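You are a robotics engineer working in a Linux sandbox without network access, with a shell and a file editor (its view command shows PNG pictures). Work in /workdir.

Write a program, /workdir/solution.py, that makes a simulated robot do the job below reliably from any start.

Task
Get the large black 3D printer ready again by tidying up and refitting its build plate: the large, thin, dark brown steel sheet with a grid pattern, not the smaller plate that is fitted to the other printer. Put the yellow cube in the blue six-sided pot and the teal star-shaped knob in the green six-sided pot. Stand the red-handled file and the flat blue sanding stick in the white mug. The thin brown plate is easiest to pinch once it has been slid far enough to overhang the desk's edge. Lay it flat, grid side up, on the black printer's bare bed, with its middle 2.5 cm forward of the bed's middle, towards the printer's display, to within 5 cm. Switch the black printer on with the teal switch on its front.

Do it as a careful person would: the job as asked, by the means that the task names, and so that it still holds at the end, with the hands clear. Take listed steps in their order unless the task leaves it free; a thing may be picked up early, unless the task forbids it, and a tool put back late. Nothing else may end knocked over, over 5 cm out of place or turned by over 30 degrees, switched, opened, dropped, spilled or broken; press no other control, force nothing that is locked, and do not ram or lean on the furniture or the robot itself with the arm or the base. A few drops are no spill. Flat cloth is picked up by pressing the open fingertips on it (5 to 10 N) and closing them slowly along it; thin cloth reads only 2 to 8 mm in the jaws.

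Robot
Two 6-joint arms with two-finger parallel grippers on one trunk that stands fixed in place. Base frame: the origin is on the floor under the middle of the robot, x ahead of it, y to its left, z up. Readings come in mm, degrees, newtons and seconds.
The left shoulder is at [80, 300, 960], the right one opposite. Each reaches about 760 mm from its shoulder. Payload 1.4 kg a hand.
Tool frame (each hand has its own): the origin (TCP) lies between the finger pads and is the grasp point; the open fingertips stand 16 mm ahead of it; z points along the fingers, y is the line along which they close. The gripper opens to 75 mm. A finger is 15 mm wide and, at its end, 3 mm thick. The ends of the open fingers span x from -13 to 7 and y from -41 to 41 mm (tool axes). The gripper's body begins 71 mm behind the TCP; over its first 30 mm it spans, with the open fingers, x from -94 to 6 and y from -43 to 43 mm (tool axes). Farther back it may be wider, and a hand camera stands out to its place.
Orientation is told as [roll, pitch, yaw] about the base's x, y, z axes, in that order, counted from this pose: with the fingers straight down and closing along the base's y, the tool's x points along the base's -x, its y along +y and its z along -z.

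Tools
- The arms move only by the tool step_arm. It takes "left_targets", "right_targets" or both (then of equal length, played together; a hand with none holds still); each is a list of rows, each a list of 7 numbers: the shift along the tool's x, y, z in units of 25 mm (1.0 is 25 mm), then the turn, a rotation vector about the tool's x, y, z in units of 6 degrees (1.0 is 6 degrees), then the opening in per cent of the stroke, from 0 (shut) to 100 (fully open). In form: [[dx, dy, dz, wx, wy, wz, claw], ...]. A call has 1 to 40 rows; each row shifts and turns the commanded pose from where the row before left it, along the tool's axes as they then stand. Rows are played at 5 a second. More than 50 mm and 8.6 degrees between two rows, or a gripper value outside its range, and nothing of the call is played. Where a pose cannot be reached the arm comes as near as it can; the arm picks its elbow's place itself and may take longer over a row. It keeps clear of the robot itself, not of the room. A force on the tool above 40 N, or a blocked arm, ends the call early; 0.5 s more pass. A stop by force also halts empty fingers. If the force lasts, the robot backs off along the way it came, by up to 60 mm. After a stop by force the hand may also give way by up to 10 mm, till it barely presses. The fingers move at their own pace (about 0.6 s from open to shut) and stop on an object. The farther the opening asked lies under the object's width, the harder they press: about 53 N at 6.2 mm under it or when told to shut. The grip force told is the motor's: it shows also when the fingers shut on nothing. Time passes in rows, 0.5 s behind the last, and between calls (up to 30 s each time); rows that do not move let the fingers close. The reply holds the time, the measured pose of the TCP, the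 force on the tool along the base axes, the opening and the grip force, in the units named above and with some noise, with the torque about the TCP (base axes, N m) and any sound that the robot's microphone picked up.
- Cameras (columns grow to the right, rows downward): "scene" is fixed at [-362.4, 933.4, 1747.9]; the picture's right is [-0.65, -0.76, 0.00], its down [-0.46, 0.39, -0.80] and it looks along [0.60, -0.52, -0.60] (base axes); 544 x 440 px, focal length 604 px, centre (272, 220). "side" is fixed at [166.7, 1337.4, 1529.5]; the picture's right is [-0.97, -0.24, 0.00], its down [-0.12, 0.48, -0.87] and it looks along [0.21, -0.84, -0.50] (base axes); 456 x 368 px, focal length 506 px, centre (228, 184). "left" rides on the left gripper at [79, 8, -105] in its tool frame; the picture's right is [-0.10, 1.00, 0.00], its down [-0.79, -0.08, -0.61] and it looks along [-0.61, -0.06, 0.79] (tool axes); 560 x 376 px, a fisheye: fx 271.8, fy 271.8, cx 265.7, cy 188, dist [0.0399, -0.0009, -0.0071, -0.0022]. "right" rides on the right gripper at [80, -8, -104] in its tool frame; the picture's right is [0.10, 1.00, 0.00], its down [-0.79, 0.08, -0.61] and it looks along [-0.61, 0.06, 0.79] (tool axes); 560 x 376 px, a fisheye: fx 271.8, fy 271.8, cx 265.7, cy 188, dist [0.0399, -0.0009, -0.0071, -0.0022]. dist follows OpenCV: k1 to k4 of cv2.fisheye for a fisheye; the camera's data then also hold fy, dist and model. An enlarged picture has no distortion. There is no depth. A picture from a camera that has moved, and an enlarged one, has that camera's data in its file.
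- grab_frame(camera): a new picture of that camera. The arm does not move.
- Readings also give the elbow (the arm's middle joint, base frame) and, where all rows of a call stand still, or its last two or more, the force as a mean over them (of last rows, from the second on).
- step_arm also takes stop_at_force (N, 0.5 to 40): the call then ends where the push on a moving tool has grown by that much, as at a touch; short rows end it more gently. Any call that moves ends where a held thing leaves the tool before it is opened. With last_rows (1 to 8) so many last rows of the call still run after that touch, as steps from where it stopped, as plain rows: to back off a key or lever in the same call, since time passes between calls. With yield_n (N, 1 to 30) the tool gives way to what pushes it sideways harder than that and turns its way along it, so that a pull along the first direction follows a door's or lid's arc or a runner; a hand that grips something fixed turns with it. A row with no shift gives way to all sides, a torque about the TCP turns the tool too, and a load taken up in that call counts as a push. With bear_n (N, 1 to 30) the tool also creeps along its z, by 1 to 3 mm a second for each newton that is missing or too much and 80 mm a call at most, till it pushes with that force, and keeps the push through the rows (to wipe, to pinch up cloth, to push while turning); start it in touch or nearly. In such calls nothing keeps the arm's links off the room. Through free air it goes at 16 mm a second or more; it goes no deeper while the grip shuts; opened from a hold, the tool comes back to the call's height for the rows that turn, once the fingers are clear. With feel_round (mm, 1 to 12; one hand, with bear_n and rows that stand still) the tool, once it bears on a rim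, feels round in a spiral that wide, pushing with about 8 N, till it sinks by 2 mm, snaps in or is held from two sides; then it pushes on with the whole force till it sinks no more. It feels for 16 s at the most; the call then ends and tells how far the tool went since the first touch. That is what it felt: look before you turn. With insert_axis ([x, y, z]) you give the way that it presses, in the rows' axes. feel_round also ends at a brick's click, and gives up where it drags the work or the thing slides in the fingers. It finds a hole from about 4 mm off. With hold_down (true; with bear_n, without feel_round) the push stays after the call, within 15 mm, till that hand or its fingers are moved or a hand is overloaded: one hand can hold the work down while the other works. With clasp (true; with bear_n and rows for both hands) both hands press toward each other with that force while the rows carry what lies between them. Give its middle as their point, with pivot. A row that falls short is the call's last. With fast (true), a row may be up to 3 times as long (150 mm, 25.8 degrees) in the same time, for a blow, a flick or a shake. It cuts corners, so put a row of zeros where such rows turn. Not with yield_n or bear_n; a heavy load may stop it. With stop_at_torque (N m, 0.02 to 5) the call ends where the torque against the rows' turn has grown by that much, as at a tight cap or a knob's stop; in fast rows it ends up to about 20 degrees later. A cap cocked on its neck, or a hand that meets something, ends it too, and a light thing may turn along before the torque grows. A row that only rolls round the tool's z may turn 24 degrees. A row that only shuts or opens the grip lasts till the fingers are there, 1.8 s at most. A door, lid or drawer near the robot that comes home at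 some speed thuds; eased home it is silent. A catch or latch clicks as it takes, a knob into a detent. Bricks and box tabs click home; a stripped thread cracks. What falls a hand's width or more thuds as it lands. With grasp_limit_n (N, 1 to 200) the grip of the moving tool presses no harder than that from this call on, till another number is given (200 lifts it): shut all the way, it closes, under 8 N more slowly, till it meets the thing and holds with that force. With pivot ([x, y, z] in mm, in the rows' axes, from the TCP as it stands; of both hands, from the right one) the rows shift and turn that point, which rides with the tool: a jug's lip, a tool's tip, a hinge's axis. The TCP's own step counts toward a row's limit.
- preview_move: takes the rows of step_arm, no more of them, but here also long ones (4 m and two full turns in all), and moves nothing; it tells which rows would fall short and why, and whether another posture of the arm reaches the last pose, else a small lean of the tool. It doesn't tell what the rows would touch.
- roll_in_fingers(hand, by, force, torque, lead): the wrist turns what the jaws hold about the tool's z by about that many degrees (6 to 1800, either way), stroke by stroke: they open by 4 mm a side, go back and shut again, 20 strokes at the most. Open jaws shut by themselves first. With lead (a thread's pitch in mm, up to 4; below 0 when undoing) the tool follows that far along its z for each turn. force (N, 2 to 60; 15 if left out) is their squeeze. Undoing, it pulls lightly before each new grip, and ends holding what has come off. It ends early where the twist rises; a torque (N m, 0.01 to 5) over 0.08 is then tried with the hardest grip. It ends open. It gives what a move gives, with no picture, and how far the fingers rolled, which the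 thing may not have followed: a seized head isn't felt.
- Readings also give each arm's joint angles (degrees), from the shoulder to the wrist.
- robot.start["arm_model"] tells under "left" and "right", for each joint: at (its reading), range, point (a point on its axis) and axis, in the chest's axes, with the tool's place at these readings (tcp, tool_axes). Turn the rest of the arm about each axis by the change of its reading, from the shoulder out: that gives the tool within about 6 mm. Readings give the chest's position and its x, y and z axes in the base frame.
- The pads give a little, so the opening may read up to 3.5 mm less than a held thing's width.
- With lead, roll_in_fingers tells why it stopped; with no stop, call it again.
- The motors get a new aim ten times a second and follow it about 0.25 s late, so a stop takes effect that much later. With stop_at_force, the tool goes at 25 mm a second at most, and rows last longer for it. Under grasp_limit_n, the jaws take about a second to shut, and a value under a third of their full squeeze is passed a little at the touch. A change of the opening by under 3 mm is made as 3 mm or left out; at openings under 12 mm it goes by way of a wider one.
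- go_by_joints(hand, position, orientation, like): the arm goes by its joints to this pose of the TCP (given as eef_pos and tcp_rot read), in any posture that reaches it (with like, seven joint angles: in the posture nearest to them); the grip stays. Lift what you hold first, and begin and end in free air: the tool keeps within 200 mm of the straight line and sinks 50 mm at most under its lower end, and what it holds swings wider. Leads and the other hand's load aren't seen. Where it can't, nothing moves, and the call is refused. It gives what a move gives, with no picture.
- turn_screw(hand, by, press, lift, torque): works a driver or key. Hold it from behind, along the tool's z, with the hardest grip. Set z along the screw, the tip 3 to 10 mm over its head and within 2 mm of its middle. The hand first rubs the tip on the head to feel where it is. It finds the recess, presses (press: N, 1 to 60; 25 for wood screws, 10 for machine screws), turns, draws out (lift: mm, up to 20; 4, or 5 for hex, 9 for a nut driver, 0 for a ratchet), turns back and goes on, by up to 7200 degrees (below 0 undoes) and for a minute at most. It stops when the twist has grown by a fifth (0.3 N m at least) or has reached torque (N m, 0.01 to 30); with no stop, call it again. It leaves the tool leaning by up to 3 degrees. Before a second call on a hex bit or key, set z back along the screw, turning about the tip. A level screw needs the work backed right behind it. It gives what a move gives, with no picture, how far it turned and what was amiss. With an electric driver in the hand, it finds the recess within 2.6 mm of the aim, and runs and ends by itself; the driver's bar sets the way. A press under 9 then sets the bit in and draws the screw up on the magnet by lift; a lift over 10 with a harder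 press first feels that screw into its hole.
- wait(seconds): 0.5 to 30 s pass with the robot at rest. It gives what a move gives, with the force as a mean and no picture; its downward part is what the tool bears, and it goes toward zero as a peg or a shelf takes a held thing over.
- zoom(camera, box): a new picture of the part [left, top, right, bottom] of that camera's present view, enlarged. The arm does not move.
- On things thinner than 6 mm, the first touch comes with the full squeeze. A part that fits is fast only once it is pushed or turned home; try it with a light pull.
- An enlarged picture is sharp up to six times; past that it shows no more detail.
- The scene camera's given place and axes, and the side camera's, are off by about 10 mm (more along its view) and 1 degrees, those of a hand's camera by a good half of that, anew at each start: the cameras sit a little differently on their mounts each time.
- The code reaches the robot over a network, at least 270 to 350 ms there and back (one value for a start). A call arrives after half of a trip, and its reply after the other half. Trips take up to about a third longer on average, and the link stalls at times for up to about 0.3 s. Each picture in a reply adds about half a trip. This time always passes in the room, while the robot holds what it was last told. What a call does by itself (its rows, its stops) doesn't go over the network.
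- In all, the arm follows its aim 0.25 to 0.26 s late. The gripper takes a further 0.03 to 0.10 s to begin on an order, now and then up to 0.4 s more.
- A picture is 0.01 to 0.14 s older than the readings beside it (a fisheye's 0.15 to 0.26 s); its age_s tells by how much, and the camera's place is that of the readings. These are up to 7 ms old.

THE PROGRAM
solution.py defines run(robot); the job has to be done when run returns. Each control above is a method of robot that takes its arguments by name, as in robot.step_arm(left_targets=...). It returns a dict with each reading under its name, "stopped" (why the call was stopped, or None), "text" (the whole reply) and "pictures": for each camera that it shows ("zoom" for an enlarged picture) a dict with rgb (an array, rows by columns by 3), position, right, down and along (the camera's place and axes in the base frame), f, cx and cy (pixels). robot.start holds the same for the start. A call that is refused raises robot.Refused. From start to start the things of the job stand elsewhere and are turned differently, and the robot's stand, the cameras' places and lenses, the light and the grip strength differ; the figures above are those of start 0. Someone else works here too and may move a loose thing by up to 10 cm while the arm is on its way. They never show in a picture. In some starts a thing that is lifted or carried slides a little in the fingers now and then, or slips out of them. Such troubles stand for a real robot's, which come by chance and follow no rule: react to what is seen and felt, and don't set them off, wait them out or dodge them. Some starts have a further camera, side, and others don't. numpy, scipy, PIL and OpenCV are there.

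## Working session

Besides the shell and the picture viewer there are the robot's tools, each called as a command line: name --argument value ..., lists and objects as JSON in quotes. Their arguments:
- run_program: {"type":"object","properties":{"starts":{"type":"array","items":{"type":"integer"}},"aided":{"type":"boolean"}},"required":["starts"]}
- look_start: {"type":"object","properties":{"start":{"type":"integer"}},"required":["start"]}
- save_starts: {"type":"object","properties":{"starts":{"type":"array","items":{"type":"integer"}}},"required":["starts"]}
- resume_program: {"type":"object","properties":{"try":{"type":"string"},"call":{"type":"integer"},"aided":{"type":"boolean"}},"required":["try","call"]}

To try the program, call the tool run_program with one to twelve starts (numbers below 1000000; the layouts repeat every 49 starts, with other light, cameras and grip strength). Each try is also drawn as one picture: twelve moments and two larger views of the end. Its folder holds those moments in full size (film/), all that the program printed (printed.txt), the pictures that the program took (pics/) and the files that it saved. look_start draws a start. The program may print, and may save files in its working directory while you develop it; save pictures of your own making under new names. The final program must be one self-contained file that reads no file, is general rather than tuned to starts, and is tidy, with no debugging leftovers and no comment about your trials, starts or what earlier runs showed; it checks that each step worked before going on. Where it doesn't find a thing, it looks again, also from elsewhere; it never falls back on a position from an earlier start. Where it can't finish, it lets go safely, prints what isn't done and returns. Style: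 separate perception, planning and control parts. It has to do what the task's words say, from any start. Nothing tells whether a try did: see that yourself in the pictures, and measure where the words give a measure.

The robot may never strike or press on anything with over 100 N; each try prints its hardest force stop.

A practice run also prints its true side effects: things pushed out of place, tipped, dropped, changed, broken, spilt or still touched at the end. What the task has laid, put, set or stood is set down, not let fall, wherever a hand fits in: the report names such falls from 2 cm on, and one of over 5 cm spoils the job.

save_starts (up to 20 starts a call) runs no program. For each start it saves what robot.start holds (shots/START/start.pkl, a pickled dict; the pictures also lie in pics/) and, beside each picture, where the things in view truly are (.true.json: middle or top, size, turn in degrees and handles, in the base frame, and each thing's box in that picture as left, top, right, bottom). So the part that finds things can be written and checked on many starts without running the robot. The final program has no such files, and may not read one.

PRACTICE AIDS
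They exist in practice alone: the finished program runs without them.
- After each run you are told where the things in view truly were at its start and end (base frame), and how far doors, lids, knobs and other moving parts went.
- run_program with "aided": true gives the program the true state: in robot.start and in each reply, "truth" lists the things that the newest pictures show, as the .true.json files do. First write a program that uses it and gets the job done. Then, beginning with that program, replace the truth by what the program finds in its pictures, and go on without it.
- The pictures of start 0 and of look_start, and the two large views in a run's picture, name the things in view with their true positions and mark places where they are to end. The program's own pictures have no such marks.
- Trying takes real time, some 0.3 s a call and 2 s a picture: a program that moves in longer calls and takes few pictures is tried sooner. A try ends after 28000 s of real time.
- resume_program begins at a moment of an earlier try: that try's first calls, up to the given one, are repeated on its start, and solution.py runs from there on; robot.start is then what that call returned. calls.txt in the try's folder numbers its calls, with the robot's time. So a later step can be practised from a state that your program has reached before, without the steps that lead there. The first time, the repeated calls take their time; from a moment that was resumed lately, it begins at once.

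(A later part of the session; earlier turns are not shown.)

```bash
cd /workdir && cat src/60_job.py
```

```text
# ======================================================================================
# The job
# ======================================================================================


class Job:
    """The left hand tidies the plate and slides it over; the right lays it on the bed and works the switch."""

    TAB_OPENING, ROD_OPENING = 50.0, 44.0

    def __init__(self, robot):
        start, height = robot.start, robot.start["chest position"][2]
        kinematics = {side: Kinematics((60.0, y, height)) for side, y in (("left", 300.0), ("right", -300.0))}
        mounts = {side: inverse(read_pose(start, side)) @ camera_pose(start["pictures"][side]) for side in kinematics}
        self.calibration = Calibration(kinematics, mounts)
        self.scene = Scene(self.calibration)
        self.left, self.right = (Arm(robot, side, self.calibration) for side in kinematics)
        self.holding = self.held = None   # The kind of thing in the left hand, and its pose in the tool's frame.
        self.plate_held = None            # The plate's pose in the right tool's frame, while that hand has it,
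        self.way_back = []                # and the poses that the hand has come by with it.
        self.laid = None                  # The plate's pose, once it is on the bed.
        self.calibrated = set()

    # ----- Moving and looking -----

    def planner(self, arm, without=(), opening=None):
        holding = self.holding if arm is self.left else None
        if opening is None:
            opening = holding.width if holding else arm.opening
        return Planner(self.calibration, arm.side, obstacles(self.scene, (holding, *without)), opening,
                       carried(holding.balls, self.held) if holding else ())

    def travel(self, arm, goal, speed=200.0):
        path = self.planner(arm).route(arm.joints, self.calibration.joints(arm.side, goal)[0])
        if path is None:
            raise Trouble(f"the {arm.side} arm has no free way")
        arm.follow(path, speed)
        if arm.lag > 22:
            arm.restart()
            raise Trouble(f"the {arm.side} arm has stopped short in free air")

    def straight(self, arm, *goals, speed=80.0, offset=0.0, within=None):
        planner = self.planner(arm)
        path = [joints for leg in zip((arm.pose, *goals), goals) for joints in planner.line(*leg)]
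        arm.follow(path, speed, offset)
        if within:
            arm.settle(path[-1], within)

    def lower(self, arm, goal):
        """Go down in short steps, as far as nothing holds the hand back; give the height that is left."""
        start = arm.pose
        steps = math.ceil(gap(start, goal) / 28)
        for step in range(1, steps + 1):
            aim = between(start, goal, step / steps)
            self.straight(arm, aim)
            if arm.pose[2, 3] > aim[2, 3] + 9:
                arm.relax()
                break
        return arm.pose[2, 3] - goal[2, 3]

    def park(self, arm):
        sign = 1 if arm is self.left else -1
        rest = pose((250.0, sign * 540.0, 1000.0), hand_axes(sign * 50, 10))
        if gap(arm.pose, rest) > 50:
            self.travel(arm, rest)

    def look(self, arm):
        view = arm.look()
        self.scene.take(view)
        if self.holding and arm is self.left:
            kind = self.holding
            if arm.width < kind.width / 2:
                raise Trouble(f"the {kind.name} has slipped out")
            body = [box_points(kind.span, (-kind.radius, kind.radius), (0, kind.height))] if kind.is_rod else kind.parts
            view.hide([apply(view.pose @ inverse(view.mount) @ self.held, part) for part in body])
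        return view

    def views(self, arm, places):
        """Views of those places that the arm can look at; each is a list of arguments for a viewpoint."""
        for place in places:
            viewpoint = self.planner(arm).viewpoint(*place)
            if viewpoint is not None:
                self.travel(arm, viewpoint)
                yield self.look(arm)

    def sightings(self, kind):
        """The left hand's views that show a thing, first from round the place where it last was."""
        asides = (27, -27) if self.holding else (0,)
        places = [((x, y, DESK), 380, 0, 0, 20, asides) for y in (330, 90, 560) for x in (450, 700)]
        if kind in self.scene.frames:
            last = apply(self.scene.frames[kind], kind.middle)
            near, pitch = (320, 10) if kind is MUG else (250, 0)
            places[:0] = [(last, near + back, pitch, turn, 17, asides) for back, turn in ((0, 0), (110, 35), (70, -45))]
        return (view for view in self.views(self.left, places) if self.scene.notice(kind, [view], within=320))

    def locate(self, kind):
        if not any(self.sightings(kind)):
            raise Trouble(f"the {kind.name} is not to be seen")

    def approach(self, arm, where, plan, seen, seek, what, fixed=2):
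        """Go to a plan's first pose and look again, until the thing has stayed where it was planned for.

        What doesn't show from there is sought from farther off. Gives the plan's poses, so many of them
        as are fixed to the thing set right by the last look.
        """
        stayed = False
        for _ in range(4):
            frame = where()
            poses = plan(frame)
            if poses is None:
                raise Trouble(f"the {arm.side} hand cannot get at the {what}")
            self.travel(arm, poses[0])
            if not seen(self.look(arm)) and not stayed:
                seek()
                stayed = apart(frame, where()) < 7
            elif gap(frame, where()) < 25 and apart(frame, where()) < 12:
                return [where() @ inverse(frame) @ tool if index < fixed else tool for index, tool in enumerate(poses)]
        raise Trouble(f"the {what} is not where the {arm.side} hand expects it")

    def approach_thing(self, kind, plan):
        return self.approach(self.left, lambda: self.scene.frames[kind], plan,
                             lambda view: self.scene.notice(kind, [view], within=160),
                             lambda: self.locate(kind), kind.name)

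    def set_down(self):
        """Put down what the left hand holds; if it has slipped out, note where it will have fallen."""
        arm, kind = self.left, self.holding
        if arm.width > kind.width / 2:
            back = shifted(self.scene.frames[kind] @ inverse(self.held), 2 * UP)
            above, put = (kind.is_rod and plan_laying_out(self.planner(arm), kind, self.held, self.calibration.plate())
                          or (backed(back, 45), back))
            self.travel(arm, above)
            self.lower(arm, put)
        self.scene.frames[kind] = level(arm.pose @ self.held, PLATE_TOP)
        self.holding = None

    def set_plate_down(self):
        """Take the plate back the way it came, unless it rests on the bed or has slipped out."""
        arm, printer = self.right, self.scene.frames[PRINTER]
        plate, holds = arm.pose @ self.plate_held, arm.width > TAB_DEPTH / 2
        miss, way_back, self.way_back = bed_miss(printer, plate), self.way_back, []
        if np.linalg.norm(miss[:2]) < 90 and (not holds or miss[2] < 14):
            self.laid = level_on_bed(printer, plate)
        elif holds:
            self.straight(arm, *way_back, speed=70.0)

    def let_go(self, arm):
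        """After trouble: set down what the hand still holds, open it and lift it clear."""
        if arm is self.left and self.holding:
            self.set_down()
        if arm is self.right and self.way_back:
            self.set_plate_down()
        if arm.opening == 0:
            arm.grip(arm.width + 15)
        planner = self.planner(arm)
        for clear in (shifted(backed(arm.pose, 40), 20 * UP), backed(arm.pose, 30), shifted(arm.pose, (-20, 0, 30))):
            if self.calibration.joints(arm.side, clear)[1] > 2 and planner.clearance(arm.joints) < 30:
                self.straight(arm, clear)
                break

    def attempt(self, arm, step, tries=1):
        """Try a step until it goes through; tell whether it did."""
        for _ in range(tries):
            try:
                step()
                return True
            except Trouble as trouble:
                print(f"Trouble: {trouble}.")
            try:
                self.let_go(arm)
            except Trouble as trouble:
                print(f"Trouble while letting go: {trouble}.")
        return False

    # ----- Getting to know the desk -----

    def find_printer(self):
        places = [((x, y, 790), 400, 5) for x, y in ((480, -330), (480, -220), (480, -460), (400, -330))]
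        if not any(self.scene.notice(PRINTER, [view]) for view in self.views(self.right, places)):
            raise Trouble("the black printer is not to be seen")

    def measure_printer(self):
        """Look at the printer's front from close by; give that view."""
        if PRINTER not in self.scene.frames:
            self.find_printer()
        self.right.opening = 0.0
        switch = apply(self.scene.frames[PRINTER] @ PANEL, (0, -55, 0))
        for view in self.views(self.right, [(switch, 250, 25, turn) for turn in (0, 20, -20)]):
            if self.scene.notice(PRINTER, [view], within=150):
                return view
        raise Trouble("the printer's front is not to be seen")

    def find_plate(self, arm):
        """Find the plate afresh."""
        places = [((480, y, DESK), 410, 0) for y in ((150, 280, 30) if arm is self.left else (0, -130, 130))]
        if self.scene.plate_on_desk:
            last = self.calibration.plate()[:3, 3]
            places[:0] = [(last, 370, 0, 0), (last, 400, 0, 30)]
        for view in self.views(arm, places):
            if view.saw_plate or self.scene.refit_plate(view, plate_spots(view)):
                return view
        raise Trouble("the build plate is not to be seen on the desk")

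    def calibrate(self, arm):
        """Look at the plate from several sides, with the open fingers against the desk's wood."""
        sides = ((260, 330, 0, 0, 30), (150, 300, -10, 70), (0, 300, -5, -60), (200, 300, -10, 40), (300, 280, -15, 0))
        if arm is self.right:
            sides = ((40, 330, 0, 0), (60, 300, -10, 45), (0, 300, 15, -30), (150, 300, -10, 25), (200, 330, 0, 60))
        middle, views = self.calibration.plate()[:3, 3], []
        arm.opening = FULL_OPENING
        for view in self.views(arm, [(middle + (0, y, 0), *rest) for y, *rest in sides]):
            views.append(view)
            if len(views) > 1 and arm.side not in self.calibrated and self.calibration.use_fingers(views):
                self.calibrated.add(arm.side)
            if len(views) > 2 and arm.side in self.calibrated:
                break
        return views

    def survey(self):
        views = [self.find_plate(self.left)]
        views += self.views(self.left, [((720, 400, 790), 420, 10), ((470, 450, 770), 400, 0)])
        views += self.calibrate(self.left)
        for view in views:
            if not view.saw_plate:
                self.calibration.place(view)
        for kind in (*HOLDERS, BLUE_POT, GREEN_POT, MUG):
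            if not self.scene.notice(kind, views):
                self.attempt(self.left, lambda: self.locate(kind))
        self.scene.surveying = False

    def survey_printer(self):
        """Tie the right arm's view to the left's by the plate, and measure the printer with it."""
        self.park(self.left)
        self.attempt(self.right, lambda: self.find_plate(self.right))
        self.measure_printer()

    # ----- Tidying -----

    def standing(self, kind, held):
        planner = self.planner(self.left, (kind, RODS_IN_MUG)).holding(self.ROD_OPENING)
        crowded = self.scene.stowed & {FILE, STICK}
        return plan_standing(planner, kind, self.scene.frames[MUG], held, self.scene.lean if crowded else None)

    def pick(self, thing):
        arm = self.left

        def plan(frame):
            kind = self.scene.shapes[thing]
            arm.opening, poses = plan_pick(self.planner(arm, (kind,)), kind, frame,
                                           lambda held: self.standing(kind, held))
            return poses

        before, grasp = self.approach_thing(thing, plan)
        kind = self.scene.shapes[thing]
        self.straight(arm, before, grasp, speed=60.0, within=2.0)
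        arm.grip(0)
        if not 0.6 * kind.width < arm.width < kind.width + 4:
            raise Trouble(f"the fingers missed the {kind.name}")
        self.holding, self.held = kind, in_hand(kind, arm.pose, self.scene.frames[kind])
        self.straight(arm, shifted(between(grasp, before, 0.2), 4 * UP), before)

    def release(self, opening):
        """Let go of the held thing in its holder."""
        arm, kind = self.left, self.holding
        if arm.width < kind.width / 2:
            raise Trouble(f"the {kind.name} has slipped out")
        self.holding = None
        self.scene.stowed.add(kind)
        self.scene.frames[kind] = level(arm.pose @ self.held, PLATE_TOP)
        arm.grip(opening)
        if arm.width < opening - 2:
            arm.grip(arm.width - 3)

    def put_in_pot(self, kind):
        arm, pot = self.left, HOLDERS[kind]
        above, inside = self.approach_thing(
            pot, lambda frame: plan_drop(self.planner(arm, (pot,)), kind, frame, self.held))
        self.straight(arm, above, inside, speed=50.0)
        if arm.pose[2, 3] > inside[2, 3] + 12:
            self.straight(arm, above)
            raise Trouble(f"the {kind.name} does not go into the {pot.name}")
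        self.release(opening_in_pot(kind))
        self.straight(arm, above)

    def stand_in_mug(self, kind):
        """Let the held rod down into the mug; in doubt, draw it out and see whether the mug has moved."""
        arm, tried = self.left, None
        for _ in range(3):
            if self.standing(kind, self.held):
                self.locate(MUG)
            mug, poses = self.scene.frames[MUG], self.standing(kind, self.held)
            if poses is None:
                raise Trouble(f"the {kind.name} cannot be stood up as it is held")
            before, high, over, stood, back = poses
            self.travel(arm, before, speed=170.0)
            self.straight(arm, high, over, within=2.5)
            if self.lower(arm, stood) < 30:
                view = self.look(arm)
                if hidden_by_mug(view, arm.pose @ self.held, kind, mug) or tried is not None and apart(tried, mug) < 8:
                    self.release(self.ROD_OPENING)
                    return self.straight(arm, back)
                tried = mug
            self.straight(arm, over, high, before)
        raise Trouble(f"the {kind.name} does not go into the mug")

    def move_to_holder(self, kind):
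        if self.holding:
            self.let_go(self.left)
        for unseen in {HOLDERS[kind], kind} - set(self.scene.frames):
            self.locate(unseen)
        self.pick(kind)
        (self.stand_in_mug if kind.is_rod else self.put_in_pot)(self.holding)

    def check_stowed(self, kind):
        """See whether a thing is in its holder, from several sides if need be, and else where it lies."""
        holder, scene, frames = HOLDERS[kind], self.scene, self.scene.frames
        self.left.opening = 0.0
        for view in itertools.islice(self.sightings(holder), 3 if apart(frames[kind], frames[holder]) < 120 else 0):
            let_in = apart(frames[kind], frames[holder]) < holder.radius / 2
            if shows_inside(view, kind, frames[holder]):
                return scene.stowed.add(kind)
            if scene.notice(kind, [view]):
                break
            if let_in and hides_contents(view, holder, frames[holder]):
                return scene.stowed.add(kind)
        self.locate(kind)
        in_pot = holder is not MUG and apart(frames[kind], frames[holder]) < holder.radius / 2
        (scene.stowed.add if in_pot else scene.stowed.discard)(kind)

    def stow(self, kind):
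        """Put a thing in its holder; tell whether it is there."""
        for _ in range(5):
            self.attempt(self.left, lambda: self.move_to_holder(kind))
            if not self.attempt(self.left, lambda: self.check_stowed(kind), tries=2):
                return False
            if kind in self.scene.stowed:
                return True
        return False

    # ----- The plate -----

    def pinch_tab(self, arm, plan):
        """Pinch the plate by the tab on its front edge; give the rest of the plan's poses."""
        def seen(view):
            return view.saw_plate or self.scene.refit_plate(view, [self.calibration.plate()])

        arm.opening = self.TAB_OPENING
        above, on, *rest = self.approach(arm, self.calibration.plate, plan, seen, lambda: self.find_plate(arm), "plate")
        self.straight(arm, above, on, speed=55.0)
        arm.grip(0)
        if abs(arm.width - TAB_DEPTH) > 4:
            raise Trouble("the fingers missed the plate's tab")
        return rest

    def hand_over(self):
        """Slide the plate over the desk's edge and towards the printer."""
        arm = self.left

        def plan(plate):
            left, right = (self.planner(hand, opening=self.TAB_OPENING) for hand in (self.left, self.right))
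            return plan_handover(left, right, plate, self.scene.frames[PRINTER])

        self.park(self.right)
        self.find_plate(arm)
        midway, end, above = self.pinch_tab(arm, plan)
        grip = inverse(arm.pose) @ self.calibration.plate()
        try:
            self.straight(arm, *(shifted(tool, 2 * UP) for tool in (midway, end)), speed=90.0)
        finally:
            self.calibration.put_plate(arm.pose @ grip, 8.0, 3.0)
        arm.grip(self.TAB_OPENING)
        self.straight(arm, above)

    def carry_plate(self):
        arm = self.right
        self.park(self.left)
        self.find_plate(arm)
        if arm.side not in self.calibrated:
            self.calibrate(arm)
        self.measure_printer()
        printer = self.scene.frames[PRINTER]
        first, *way, over, down, off, away = self.pinch_tab(
            arm, lambda plate: plan_carry(self.planner(arm), plate, printer))
        self.plate_held, self.way_back, width = inverse(arm.pose) @ self.calibration.plate(), [arm.pose], arm.width
        self.straight(arm, first, speed=40.0)
        self.straight(arm, shifted(first, 12 * UP), speed=40.0, within=3.0)
        load = arm.offset
        self.scene.plate_on_desk = False
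        for leg in (way[:3], way[3:], [over]):
            if arm.width > width + 0.35:
                raise Trouble("the plate has turned in the fingers")
            self.way_back.insert(0, arm.pose)
            self.straight(arm, *leg, speed=110.0, offset=load)
            if arm.width < TAB_DEPTH / 2:
                raise Trouble("the plate has slipped out")
        arm.settle(self.calibration.joints(arm.side, over)[0], 4.0, 1)
        self.straight(arm, down, speed=35.0, offset=arm.offset)
        arm.relax()
        self.laid, self.way_back = level_on_bed(printer, arm.pose @ self.plate_held), []
        arm.grip(self.TAB_OPENING + 10)
        self.straight(arm, off, away)

    def seat_plate(self):
        """See where the plate lies on the bed, and push it home if it is short."""
        arm, printer = self.right, self.scene.frames[PRINTER]
        for pushes in range(3):
            arm.opening = 0.0
            tab = apply(self.laid, (TAB_X + 40, 0, 0))
            for view in self.views(arm, [(tab, 290, 25, turn, 16) for turn in (0, 25, -25)]):
                plate = plate_on_bed(view, self.laid)
                if plate is not None:
                    break
            else:
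                raise Trouble("the plate is not to be seen on the bed")
            self.laid = plate
            miss = bed_miss(printer, plate)
            arm.opening = self.TAB_OPENING
            poses = miss[0] < -15 and pushes < 2 and plan_push(self.planner(arm, (PRINTER_BED,)), plate, printer)
            if not poses:
                break
            self.travel(arm, poses[0])
            self.straight(arm, poses[1])
            self.straight(arm, poses[2], speed=40.0)
            self.straight(arm, *poses[3:])
            self.laid = poses[2] @ inverse(poses[1]) @ shifted(plate, (-22, 0, 0))
        if np.linalg.norm(miss) > 45:
            raise Trouble(f"the plate lies {np.linalg.norm(miss):.0f} mm from its place")

    def refit_plate(self):
        """Move the cleared plate to the bed; tell whether it lies in its place."""
        if self.holding or self.scene.on_plate():
            return False
        self.attempt(self.left, self.hand_over, tries=3)
        for _ in range(4):
            if self.attempt(self.right, self.carry_plate) or self.laid is not None:
                return self.attempt(self.right, self.seat_plate, tries=2)
        return False

    # ----- The switch -----

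    def switch_on(self):
        arm = self.right
        arm.opening = 0.0
        for pushes, push in enumerate(((9.0, 0.0), (14.0, 2.0), (20.0, 4.0), (28.0, 6.0), None)):
            travel = switch_travel(self.measure_printer(), self.scene.frames[PRINTER])
            if travel is not None and travel > SWITCH_TRAVEL - (1.5 if pushes < 2 else 3.5):
                return
            if push is None:
                break
            off, beside, past, eased, away = self.approach(
                arm, lambda: self.scene.frames[PRINTER],
                lambda printer: plan_switch(self.planner(arm, (PRINTER_PANEL,)), printer, *push),
                lambda view: self.scene.notice(PRINTER, [view], within=40), self.measure_printer, "switch", fixed=5)
            self.straight(arm, off, beside, speed=40.0, within=1.5)
            offset = arm.offset
            self.straight(arm, past, speed=25.0, offset=offset)
            self.straight(arm, eased, away, speed=50.0, offset=offset)
        raise Trouble("the switch does not stay on")

    def run(self):
        """Do the steps in their order; give what is left undone."""
        for arm, rise in ((self.right, (-40, 0, 90)), (self.left, (0, 0, 70))):
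            arm.opening = 0.0
            self.attempt(arm, lambda: self.straight(arm, shifted(arm.pose, rise), speed=180.0))
        self.attempt(self.right, self.find_printer, tries=2)
        self.attempt(self.right, lambda: self.park(self.right))
        self.attempt(self.left, self.survey, tries=2)
        self.attempt(self.right, self.survey_printer, tries=2)
        self.attempt(self.right, lambda: self.park(self.right))
        undone = [f"the {kind.name} is not in the {HOLDERS[kind].name}" for kind in HOLDERS if not self.stow(kind)]
        if self.holding:
            self.attempt(self.left, lambda: self.let_go(self.left), tries=2)
        if not self.refit_plate():
            undone.append("the plate is not in its place on the bed")
        if not self.attempt(self.right, self.switch_on, tries=2):
            undone.append("the printer is not switched on")
        for arm in (self.left, self.right):
            self.attempt(arm, lambda: self.park(arm))
        return undone


def run(robot):
    undone = Job(robot).run()
    print("Not done: " + "; ".join(undone) + "." if undone else "All done.")
```

```bash
cd /workdir && cat src/40_planning.py src/45_plans.py
```

```text
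# ======================================================================================
# Planning: reach, clearance and paths
# ======================================================================================


def block(frame, xs, ys, zs, radius=0.0):
    """An upright obstacle: a box in a level frame, its sides pushed out by the radius."""
    middle = apply(frame, (np.mean(xs), np.mean(ys), np.mean(zs)))
    return np.r_[middle, frame[:2, 0], np.ptp(xs) / 2, np.ptp(ys) / 2, np.ptp(zs) / 2, radius]


def post(at, radius, top):
    return block(pose((at[0], at[1], 0.0)), (0, 0), (0, 0), (DESK - 50, top), radius)


ROBOT_BODY = [block(pose(), (-90, 172), (-445, 445), (825, 895)), post((-40, 0), 45, 2000),
              post((60, 300), 60, 1010), post((60, -300), 60, 1010)]
HAND_BALLS = np.array([*([x, y, -87, 17] for x in (-78, -44, -10) for y in (-33, 0, 33)),
                       [-44, 0, -118, 33], [-44, 0, -145, 33], [82, 0, -107, 23], [35, 0, -120, 11]], float)
FINGERTIP_BALLS = 10      # So many of the fingers' balls, the first ones, stand for their tips.


def finger_balls(opening):
    half = opening / 2
    edges = ((2, 1, 13, 4), (-12, 1, 7, 4), (2, 2, 0, 5), (-22, 2, -8, 5), (1, 4, -15, 6), (-1, 7, -30, 9),
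             (-33, 4, -28, 7), (-40, 6, -40, 9), (-5, 11, -52, 14), (-45, 9, -52, 13), (-57, 9, -66, 13))
    return np.array([[x, side * (half + y), z, radius] for x, y, z, radius in edges for side in (-1, 1)], float)


def distances(balls, blocks):
    """For each ball, its distance from the nearest obstacle."""
    blocks = np.asarray(blocks)
    x, y, z = np.moveaxis(balls[:, None, :3] - blocks[:, :3], -1, 0)
    cos, sin = blocks[:, 3:5].T
    outside = np.maximum(np.abs([x * cos + y * sin, y * cos - x * sin]) - blocks[:, 5:7].T[:, None], 0.0)
    aside, above = np.hypot(*outside) - blocks[:, 8], np.abs(z) - blocks[:, 7]
    room = np.where((aside > 0) & (above > 0), np.hypot(aside, above), np.maximum(aside, above))
    return room.min(axis=1) - balls[:, 3]


class Planner:
    """Chooses poses and paths of one arm that are in reach and clear of the obstacles."""

    def __init__(self, calibration, side, blocks, opening=FULL_OPENING, load=()):
        self.calibration, self.side, self.kinematics = calibration, side, calibration.kinematics[side]
        self.things, self.blocks = list(blocks), ROBOT_BODY + list(blocks)
        self.balls = np.r_[np.reshape(load, (-1, 4)), finger_balls(opening), HAND_BALLS]
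        self.foremost = len(load) + FINGERTIP_BALLS

    def holding(self, opening, load=()):
        return Planner(self.calibration, self.side, self.things, opening, load)

    def azimuth(self, point):
        return heading(point[:2] - self.kinematics.root[:2])

    def clearance(self, joints, touching=False):
        """Free millimetres round the hand and forearm; touching lets fingers and load come close to things."""
        tool = self.calibration.tool(self.side, joints)
        read, (elbow, wrist, hand), axis = self.kinematics.chain(joints)
        links = apply(tool @ inverse(read), [(elbow + wrist) / 2, wrist, hand, hand - 62 * axis])
        balls = np.r_[carried(self.balls, tool), np.c_[links, (42, 46, 40, 40)]]
        heights = balls[:, 2] - balls[:, 3] - DESK
        room = distances(balls, self.blocks)
        if touching:
            heights[:-len(HAND_BALLS) - len(links)] = np.inf
            room[:self.foremost] += 8.0
        return min(room.min(), heights.min())

    def penalty(self, poses, touching):
        total = 0.0
        for tool in poses:
            joints, margin = self.calibration.joints(self.side, tool)
            room = self.clearance(joints, touching) if margin >= 3 else -1.0
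            if room < 4:
                return math.inf
            strain = 10 * max(0.0, self.kinematics.stretch(joints) - 2.0)
            total = max(total, 1.5 * max(0.0, 9 - margin) + strain + max(0.0, 18 - room))
        return total

    def best(self, options, touching=False, accept=None):
        """The cheapest feasible of options, each a cost and a list of poses; None if there is none."""
        least, chosen = math.inf, None
        for cost, poses in sorted(options, key=lambda option: option[0]):
            if cost >= least:
                break
            cost += self.penalty(poses, touching)
            if cost < least and (accept is None or accept(poses)):
                least, chosen = cost, poses
        return chosen

    def line(self, start, end):
        """Joint waypoints along the straight way between two poses."""
        parts = max(1, math.ceil(gap(start, end) / 15))
        poses = (between(start, end, part / parts) for part in range(1, parts + 1))
        return [self.calibration.joints(self.side, tool)[0] for tool in poses]

    def route(self, start, end):
        """Joint waypoints from one posture to another, raised as far as it takes to stay clear."""
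        def raised(joints, by):
            return np.clip(joints + by * np.array([0, -1, 0, 0.5, 0, 0]), Kinematics.LOW + 3, Kinematics.HIGH - 3)

        ends = [self.clearance(joints) for joints in (start, end)]
        most, chosen = -math.inf, None
        for first, second in sorted(itertools.product((0, 5, 11, 20, 32), repeat=2), key=sum):
            corners = [start, raised(start, first), raised(end, second), end]
            path = np.concatenate([np.linspace(a, b, 2 + int(np.abs(b - a).max() / 3))[1:]
                                   for a, b in zip(corners, corners[1:])])
            spare = min(self.clearance(joints) - min(25.0, *(room - 1 + np.abs(joints - at).max()
                                                             for room, at in zip(ends, (start, end))))
                        for joints in path)
            if spare > most:
                most, chosen = spare, path
            if spare >= 0:
                break
        return chosen if most > -18 else None

    def viewpoint(self, target, distance, pitch=5.0, turn=0.0, angle=18.0, asides=(0.0,)):
        """A pose that shows the target from a distance, this angle away from the fingers' direction."""
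        target = np.asarray(target, float)
        seen = self.calibration.mount(self.side)[:3, 3]
        options = []
        for tilt, swing, scale, aside in itertools.product((0, 8, -8, 16, 25, 35, 45), (0, 15, -15, 35, -35),
                                                           (1, 0.85, 1.2), asides):
            axes = hand_axes(self.azimuth(target) + turn + swing, pitch + tilt)
            ray = rot(y=-angle) @ rot(x=aside) @ UP
            options.append((abs(tilt) + 0.4 * abs(swing) + 60 * abs(scale - 1),
                            [pose(target - axes @ (seen + scale * distance * ray), axes)]))
        chosen = self.best(options)
        return chosen and chosen[0]


def touching_with(point, axes, at):
    """The pose with these axes whose point, given in the tool's frame, lies at a place."""
    return pose(at - axes @ np.asarray(point, float), axes)


def backed(tool, by):
    return tool @ pose((0.0, 0.0, -by))


def carried(balls, frame):
    return np.c_[apply(frame, balls[:, :3]), balls[:, 3]]
# ======================================================================================
# Planning: the poses of each step
# ======================================================================================

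RODS_IN_MUG = object()    # Stands for the room that rods take over the mug, where obstacles are left out.


def obstacles(scene, without=()):
    """Blocks for all that is known to stand on the desk; a guard over what has not been seen yet."""
    blocks = []
    for kind, frame in scene.frames.items():
        if kind in without or kind in scene.stowed:
            continue
        if kind is PRINTER:
            boxes = (PRINTER_PANEL, PRINTER_BED, *PRINTER_BOXES)
            blocks += [block(frame, *box) for box in boxes if box not in without]
        else:
            blocks.append(block(frame, kind.span, (0, 0), (-50, kind.height), kind.radius))
    if MUG in scene.frames:
        blocks.append(post(scene.frames[MUG][:3, 3], MUG_HANDLE_REACH, DESK + MUG_HANDLE_TOP))
    if scene.stowed & {FILE, STICK}:
        mug = pose(scene.frames[MUG][:3, 3], rot(z=scene.lean or 0))
        if RODS_IN_MUG not in without:
            blocks.append(post(mug[:3, 3], 62.0, DESK + 155))
        elif scene.lean is not None:
            blocks.append(block(mug, (42, 56), (0, 0), (0, 143), 6.0))
    if not {BLUE_POT, GREEN_POT, MUG} <= set(scene.frames) and scene.surveying:
        blocks.append(block(pose(), (200, 950), (-900, 900), (DESK, DESK + 100)))
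    if PRINTER not in scene.frames:
        blocks.append(block(pose(), (545, 950), (-900, 20), (DESK, DESK + 600)))
    return blocks


def plan_pinch(planner, kind, frame):
    """Poses before and at a shallow pinch of a small thing; the upright knob is taken by its hub."""
    azimuth = planner.azimuth(frame[:3, 3])
    if kind is KNOB:
        yaws, pad, height = azimuth + np.array([0, 25, -25, 50, -50, 90, -90]), (-1, 0, 11), 21.0
    else:
        yaws, pad, height = heading(frame[:2, 0]) + np.arange(0, 360, min(kind.period, 180)), (-3, 0, 10), 19.0
    options = []
    for yaw, pitch in itertools.product(yaws, (20, 10, 30, 0, 37, 43, 47, 51, 55)):
        grasp = touching_with(pad, hand_axes(yaw, pitch), apply(frame, (0, 0, height)))
        options.append((0.15 * abs(wrap(yaw - azimuth)) + 0.6 * abs(pitch - 20), [backed(grasp, 55), grasp]))
    return planner.best(options, touching=True)


def opening_in_pot(kind):
    return kind.width + 5.0


def plan_drop(planner, kind, pot, held):
    """Poses above a pot, and as deep in it as the fingers can open without touching its rim."""
    azimuth, floor = planner.azimuth(pot[:3, 3]), apply(pot, (0, 0, FLOOR))
    pitch_for_level = math.degrees(math.atan2(-held[0, 2], -held[2, 2]))
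    options = []
    for swing, pitch, extra in itertools.product((0, 20, -20, 45, -45, 80, -80), range(-1, 72, 8), (0, 10)):
        down = touching_with(apply(held, kind.middle), hand_axes(azimuth + swing, pitch), floor + kind.middle[2] * UP)
        edges = apply(down, finger_edges(opening_in_pot(kind))) - pot[:3, 3]
        over_rim = edges[np.hypot(*edges[:, :2].T) > POT_MOUTH - 2.5, 2].min()
        fall = max(10.0, HOLDERS[kind].height + 4 - over_rim) + extra
        if fall < 42:
            drop = shifted(down, fall * UP)
            options.append((0.1 * abs(swing) + 0.8 * fall + 0.3 * abs(pitch - pitch_for_level),
                            [shifted(drop, (76 - fall) * UP), drop]))
    return planner.best(options)


def rod_grasps(planner, kind, holds, pitches):
    """Costs and poses before and at grasps of a rod; a hold is a frame, a place along its x and a cost."""
    for (way, x, cost), pitch, lean in itertools.product(holds, pitches, (0, 10, -10, 20, -20)):
        yaw = heading(-way[:2, 0])
        lowest = (-4, 0, TIP) if pitch <= 0 else (FINGER_FACE, 0, TIP)
        height = (1.5 if kind is FILE else -0.5) + 0.2 * abs(lean)
        grasp = touching_with(lowest, hand_axes(yaw, pitch, lean), apply(way, (x, 0, height)))
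        effort = 0.5 * abs(pitch - pitches[0]) + 2 * abs(lean) + 0.05 * abs(wrap(yaw - planner.azimuth(way[:3, 3])))
        yield cost + effort, [backed(grasp, 60), grasp]


def plan_rod_grasp(planner, kind, frame, can_stand):
    """A grasp near one end of a rod that lets it be stood up; else any grasp, to lay it out anew."""
    ways = (frame, frame @ pose(rotation=rot(z=180)))
    if kind is FILE:
        ends, places = [(frame, x, cost) for x, cost in ((0, 0), (12, 4), (-14, 4), (24, 9))], (0, 22, -22)
    else:
        ends, places = [(way, x, cost) for way in ways for x, cost in ((-52, 0), (-38, 6))], (0, 28, -28, 55, -55)
    anywhere = [(way, x, 0.1 * abs(x)) for way in ways for x in places]
    return (planner.best(rod_grasps(planner, kind, ends, (-18, -26, -9, 0, 10, 20)), touching=True,
                         accept=lambda poses: can_stand(in_hand(kind, poses[1], frame)))
            or planner.best(rod_grasps(planner, kind, anywhere, (10, 0, -15, 22, 35, 48)), touching=True))


def plan_pick(planner, kind, frame, can_stand):
    """The jaws' opening and the poses for taking a thing off the plate; the jaws open less where room is short."""
    tab = block(planner.calibration.plate() @ pose((TAB_X, 0, 0)), (-TAB_DEPTH / 2, TAB_DEPTH / 2),
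                (-TAB_WIDTH / 2, TAB_WIDTH / 2), (0, TAB_HEIGHT))
    most, chosen = 0.0, (FULL_OPENING, None)
    for opening in (max(36.0, kind.width + 22.0), kind.width + 11.0):
        opened = Planner(planner.calibration, planner.side, [*planner.things, tab], opening)
        poses = plan_rod_grasp(opened, kind, frame, can_stand) if kind.is_rod else plan_pinch(opened, kind, frame)
        room = opened.clearance(planner.calibration.joints(planner.side, poses[1])[0], touching=True) if poses else 0.0
        if room > most:
            most, chosen = room + 1.0, (opening, poses)
        if room > 9:
            break
    return chosen


def in_hand(kind, tool, frame):
    """A thing's frame in the tool's once the jaws have centred it; the stick's x is towards the camera's side."""
    held = inverse(tool) @ frame
    middle, axes = apply(held, (0, 0, kind.height / 2)) * (1, 0, 1), held[:3, :3]
    if kind.is_rod:
        along = held[:3, 0] * (1, 0, 1) * (np.sign(held[0, 0]) if kind == STICK else 1.0)
        along, across = along / np.linalg.norm(along), (0.0, -np.sign(along[0]), 0.0)
        axes = np.array([along, across, np.cross(along, across)]).T
    return pose(middle, axes) @ pose((0, 0, -kind.height / 2))


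def plan_laying_out(planner, kind, held, plate):
    """Poses above and at a free place on the plate, where a held rod will be easy to take again."""
    options = []
    for x, y, turn in itertools.product((10, -40, 60), (0, 60, -60), range(-180, 180, 30)):
        place = apply(plate, (x, y, PLATE_TOP - DESK + 1))
        frame = pose(place, rot(z=planner.azimuth(place) + 180 + turn))
        if distances(carried(kind.balls, frame), planner.blocks).min() > 20:
            put = frame @ inverse(held)
            options.append((0.1 * (abs(x - 10) + abs(y)) + 0.2 * abs(abs(turn) - 30), [shifted(put, 50 * UP), put]))
    return planner.best(options, touching=True)


def plan_standing(planner, kind, mug, held, lean):
    """Poses that stand a held rod in the mug: before it, high and low over it, on its floor, and drawn back.

    The first rod is slanted to one side; the next goes in beside the one that leans there already.
    """
    azimuth, depth = planner.azimuth(mug[:3, 3]), MUG.height - FLOOR
    foot = apply(held, (kind.span[1], 0, kind.height / 2))
    upright = 90 - math.degrees(math.atan2(held[2, 0], held[0, 0]))
    swings, tilts = (0, 15, -15, 32, -32, 50, -50), (0, -8, 8, -16, 16, 24)
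    places = ([(np.zeros(3), slant) for slant in (13, -13, 0)] if lean is None
              else [(rot(z=lean + turn)[:, 0], 0) for turn in (90, -90)])
    options = []
    for swing, tilt, (side, slant) in itertools.product(swings, tilts, places):
        axes, ahead = hand_axes(azimuth + swing, upright + tilt, slant), rot(z=azimuth + swing)[:, 0]
        up = axes @ held[:3, 0] / (axes @ held[:3, 0])[2]
        cost = 0.15 * abs(swing) + 0.8 * abs(tilt) + (12 if lean is None and not slant else 0) + 3 * side @ ahead
        if lean is not None:
            ends = 18 * side + np.outer((-depth / 2, depth / 2), up - UP)
            room = min(27 - np.linalg.norm(ends, axis=1).max(), (ends @ side).min() - 10)
            cost += 3 + 3 * max(0.0, 6 - room) if room > 0 else math.inf
        middle = mug[:3, 3] + (FLOOR + depth / 2) * UP + 18 * side
        over, stood = (touching_with(foot, axes, middle + rise * up) for rise in (depth / 2 + 18, 2 - depth / 2))
        high = shifted(over, (8 if lean is None else 64) * UP)
        options.append((cost, [shifted(high, -65 * ahead), high, over, stood, shifted(backed(stood, 60), 30 * UP)]))
    return planner.best(options, touching=True)


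def tab_grips():
    """Costs and tool poses, in the plate's frame, for pinching its tab from above."""
    for yaw, pitch in itertools.product((90, -90), (0, 12, -12, 24, -22, 35)):
        lowest = (-4, 0, TIP) if pitch < 0 else (FINGER_FACE, 0, TIP) if pitch else (0, 0, TIP)
        yield 0.3 * abs(pitch), touching_with(lowest, hand_axes(yaw, pitch), np.array([TAB_X, 0.0, -2.0]))


def at_tab(printer, x, y, height, lean=0.0):
    """The plate's pose when its tab is at this place in the printer's frame, its far edge raised by the lean."""
    return printer @ pose((x, y, height), rot(y=-lean)) @ pose((-TAB_X, 0, 0))


def level_on_bed(printer, plate):
    """Where a plate comes to lie that is let down on the bed from this pose."""
    return printer @ level(inverse(printer) @ plate, BED_HEIGHT)


def bed_miss(printer, plate):
    """How far the plate's middle is behind, to the left of and above its place on the bed."""
    return apply(inverse(printer), plate[:3, 3]) - (SHEET_GOAL_X, BED_Y, BED_HEIGHT)


def plan_slide(planner, plate, goal):
    """Poses above and on the tab, and on and above it once the plate has been slid to the goal."""
    options = [(cost, [shifted(plate @ grip, 55 * UP), plate @ grip, between(plate, goal, 0.5) @ grip, goal @ grip,
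                       shifted(goal @ grip, 55 * UP)]) for cost, grip in tab_grips()]
    return planner.best(options, touching=True)


def plan_carry(planner, plate, printer):
    """Poses above and on the tab, then up, across, in and down on to the bed, and off the tab again.

    Where the arm is too short to lay it level, the plate goes in with its far edge raised, and may end
    short of its goal, but with its middle well over the bed.
    """
    start = apply(inverse(printer) @ plate, (TAB_X, 0, 0))
    front, high = UPRIGHTS_FRONT - 35 - SHEET_DEPTH / 2 + TAB_X, BED_HEIGHT + 42
    lifted = at_tab(printer, min(start[0], front), start[1], high, 6.0)
    way = [between(shifted(plate, 25 * UP), lifted, part) for part in (0.0, 0.5, 1.0)]
    way += [at_tab(printer, front, y, high, 6.0) for y in ((start[1] + BED_Y) / 2, BED_Y)]
    options = []
    for (cost, grip), short, lean in itertools.product(tab_grips(), (0, 12, 25, 38, 50), (2, 5, 8, 11)):
        x = SHEET_GOAL_X + TAB_X - short
        resting = BED_HEIGHT - (BED_FRONT - x) * math.tan(math.radians(lean))
        last = [at_tab(printer, x, BED_Y, resting + rise, lean) for rise in (20.0, -3.0)]
        off = [at_tab(printer, x - back, BED_Y, BED_HEIGHT + rise, lean) for back, rise in ((9, 16), (24, 42))]
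        options.append((cost + 0.5 * short + 2.5 * lean,
                        [shifted(plate @ grip, 55 * UP), *(frame @ grip for frame in (plate, *way, *last, *off))]))
    return planner.best(options, touching=True)


def plan_handover(left, right, plate, printer):
    """The left hand's slide to a place where the plate overhangs the desk's edge and the right can take it."""
    now = apply(inverse(printer) @ plate, (TAB_X, 0, 0))
    beside = PRINTER_SIDE + SHEET_WIDTH / 2
    sheet = box_points(*(np.linspace(-size / 2, size / 2, 14) for size in (SHEET_DEPTH, SHEET_WIDTH)), (0,))
    for overhang, aside in itertools.product((20, 45, 0), (26, 52, 92, 14)):
        goal = at_tab(printer, DESK_EDGE - overhang, beside + min(aside, max(now[1] - beside, 26)), 0.0)
        goal[2, 3] = DESK
        free = distances(np.c_[apply(goal, sheet), np.zeros(len(sheet))], left.things).min() > 6
        slide = free and plan_slide(left, plate, goal)
        if slide and plan_carry(right, goal, printer):
            return slide
    return None


def plan_push(planner, plate, printer):
    """Poses that push the plate home on the bed, with a finger against each half of its tab."""
    goal = at_tab(printer, SHEET_GOAL_X + TAB_X, apply(inverse(printer) @ plate, (TAB_X, 0, 0))[1], BED_HEIGHT)
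    options = []
    for pitch in (38, 45, 31):
        press = touching_with((-19, 0, 3), hand_axes(0, pitch), np.array([TAB_X - TAB_DEPTH / 2, 0.0, TAB_HEIGHT / 2]))
        before, after = (frame @ shifted(press, (-22, 0, 0)) for frame in (plate, goal))
        options.append((abs(pitch - 38),
                        [shifted(before, 45 * UP), before, goal @ press, after, shifted(after, 45 * UP)]))
    return planner.best(options, touching=True)


def plan_switch(planner, printer, beyond, deeper):
    """Poses of the shut fingers off the panel, beside the switch, past its on position, and off again."""
    options = []
    start, end = SWITCH_WIDTH / 2 + 11, SWITCH_WIDTH / 2 + 3 - SWITCH_TRAVEL
    places = ((12, start, 24), *((-1, y, -2 - deeper) for y in (start, end - beyond, end + 4)), (12, end + 4, 24))
    for pitch, swing in itertools.product((42, 50, 34, 26, 18), (0, 12, -12, 25, -25)):
        axes = hand_axes(heading(printer[:2, 0]) + swing, pitch)
        options.append((0.6 * abs(pitch - 42) + abs(swing),
                        [touching_with((-5, 0, TIP), axes, apply(printer @ PANEL, place)) for place in places]))
    return planner.best(options, touching=True)
```

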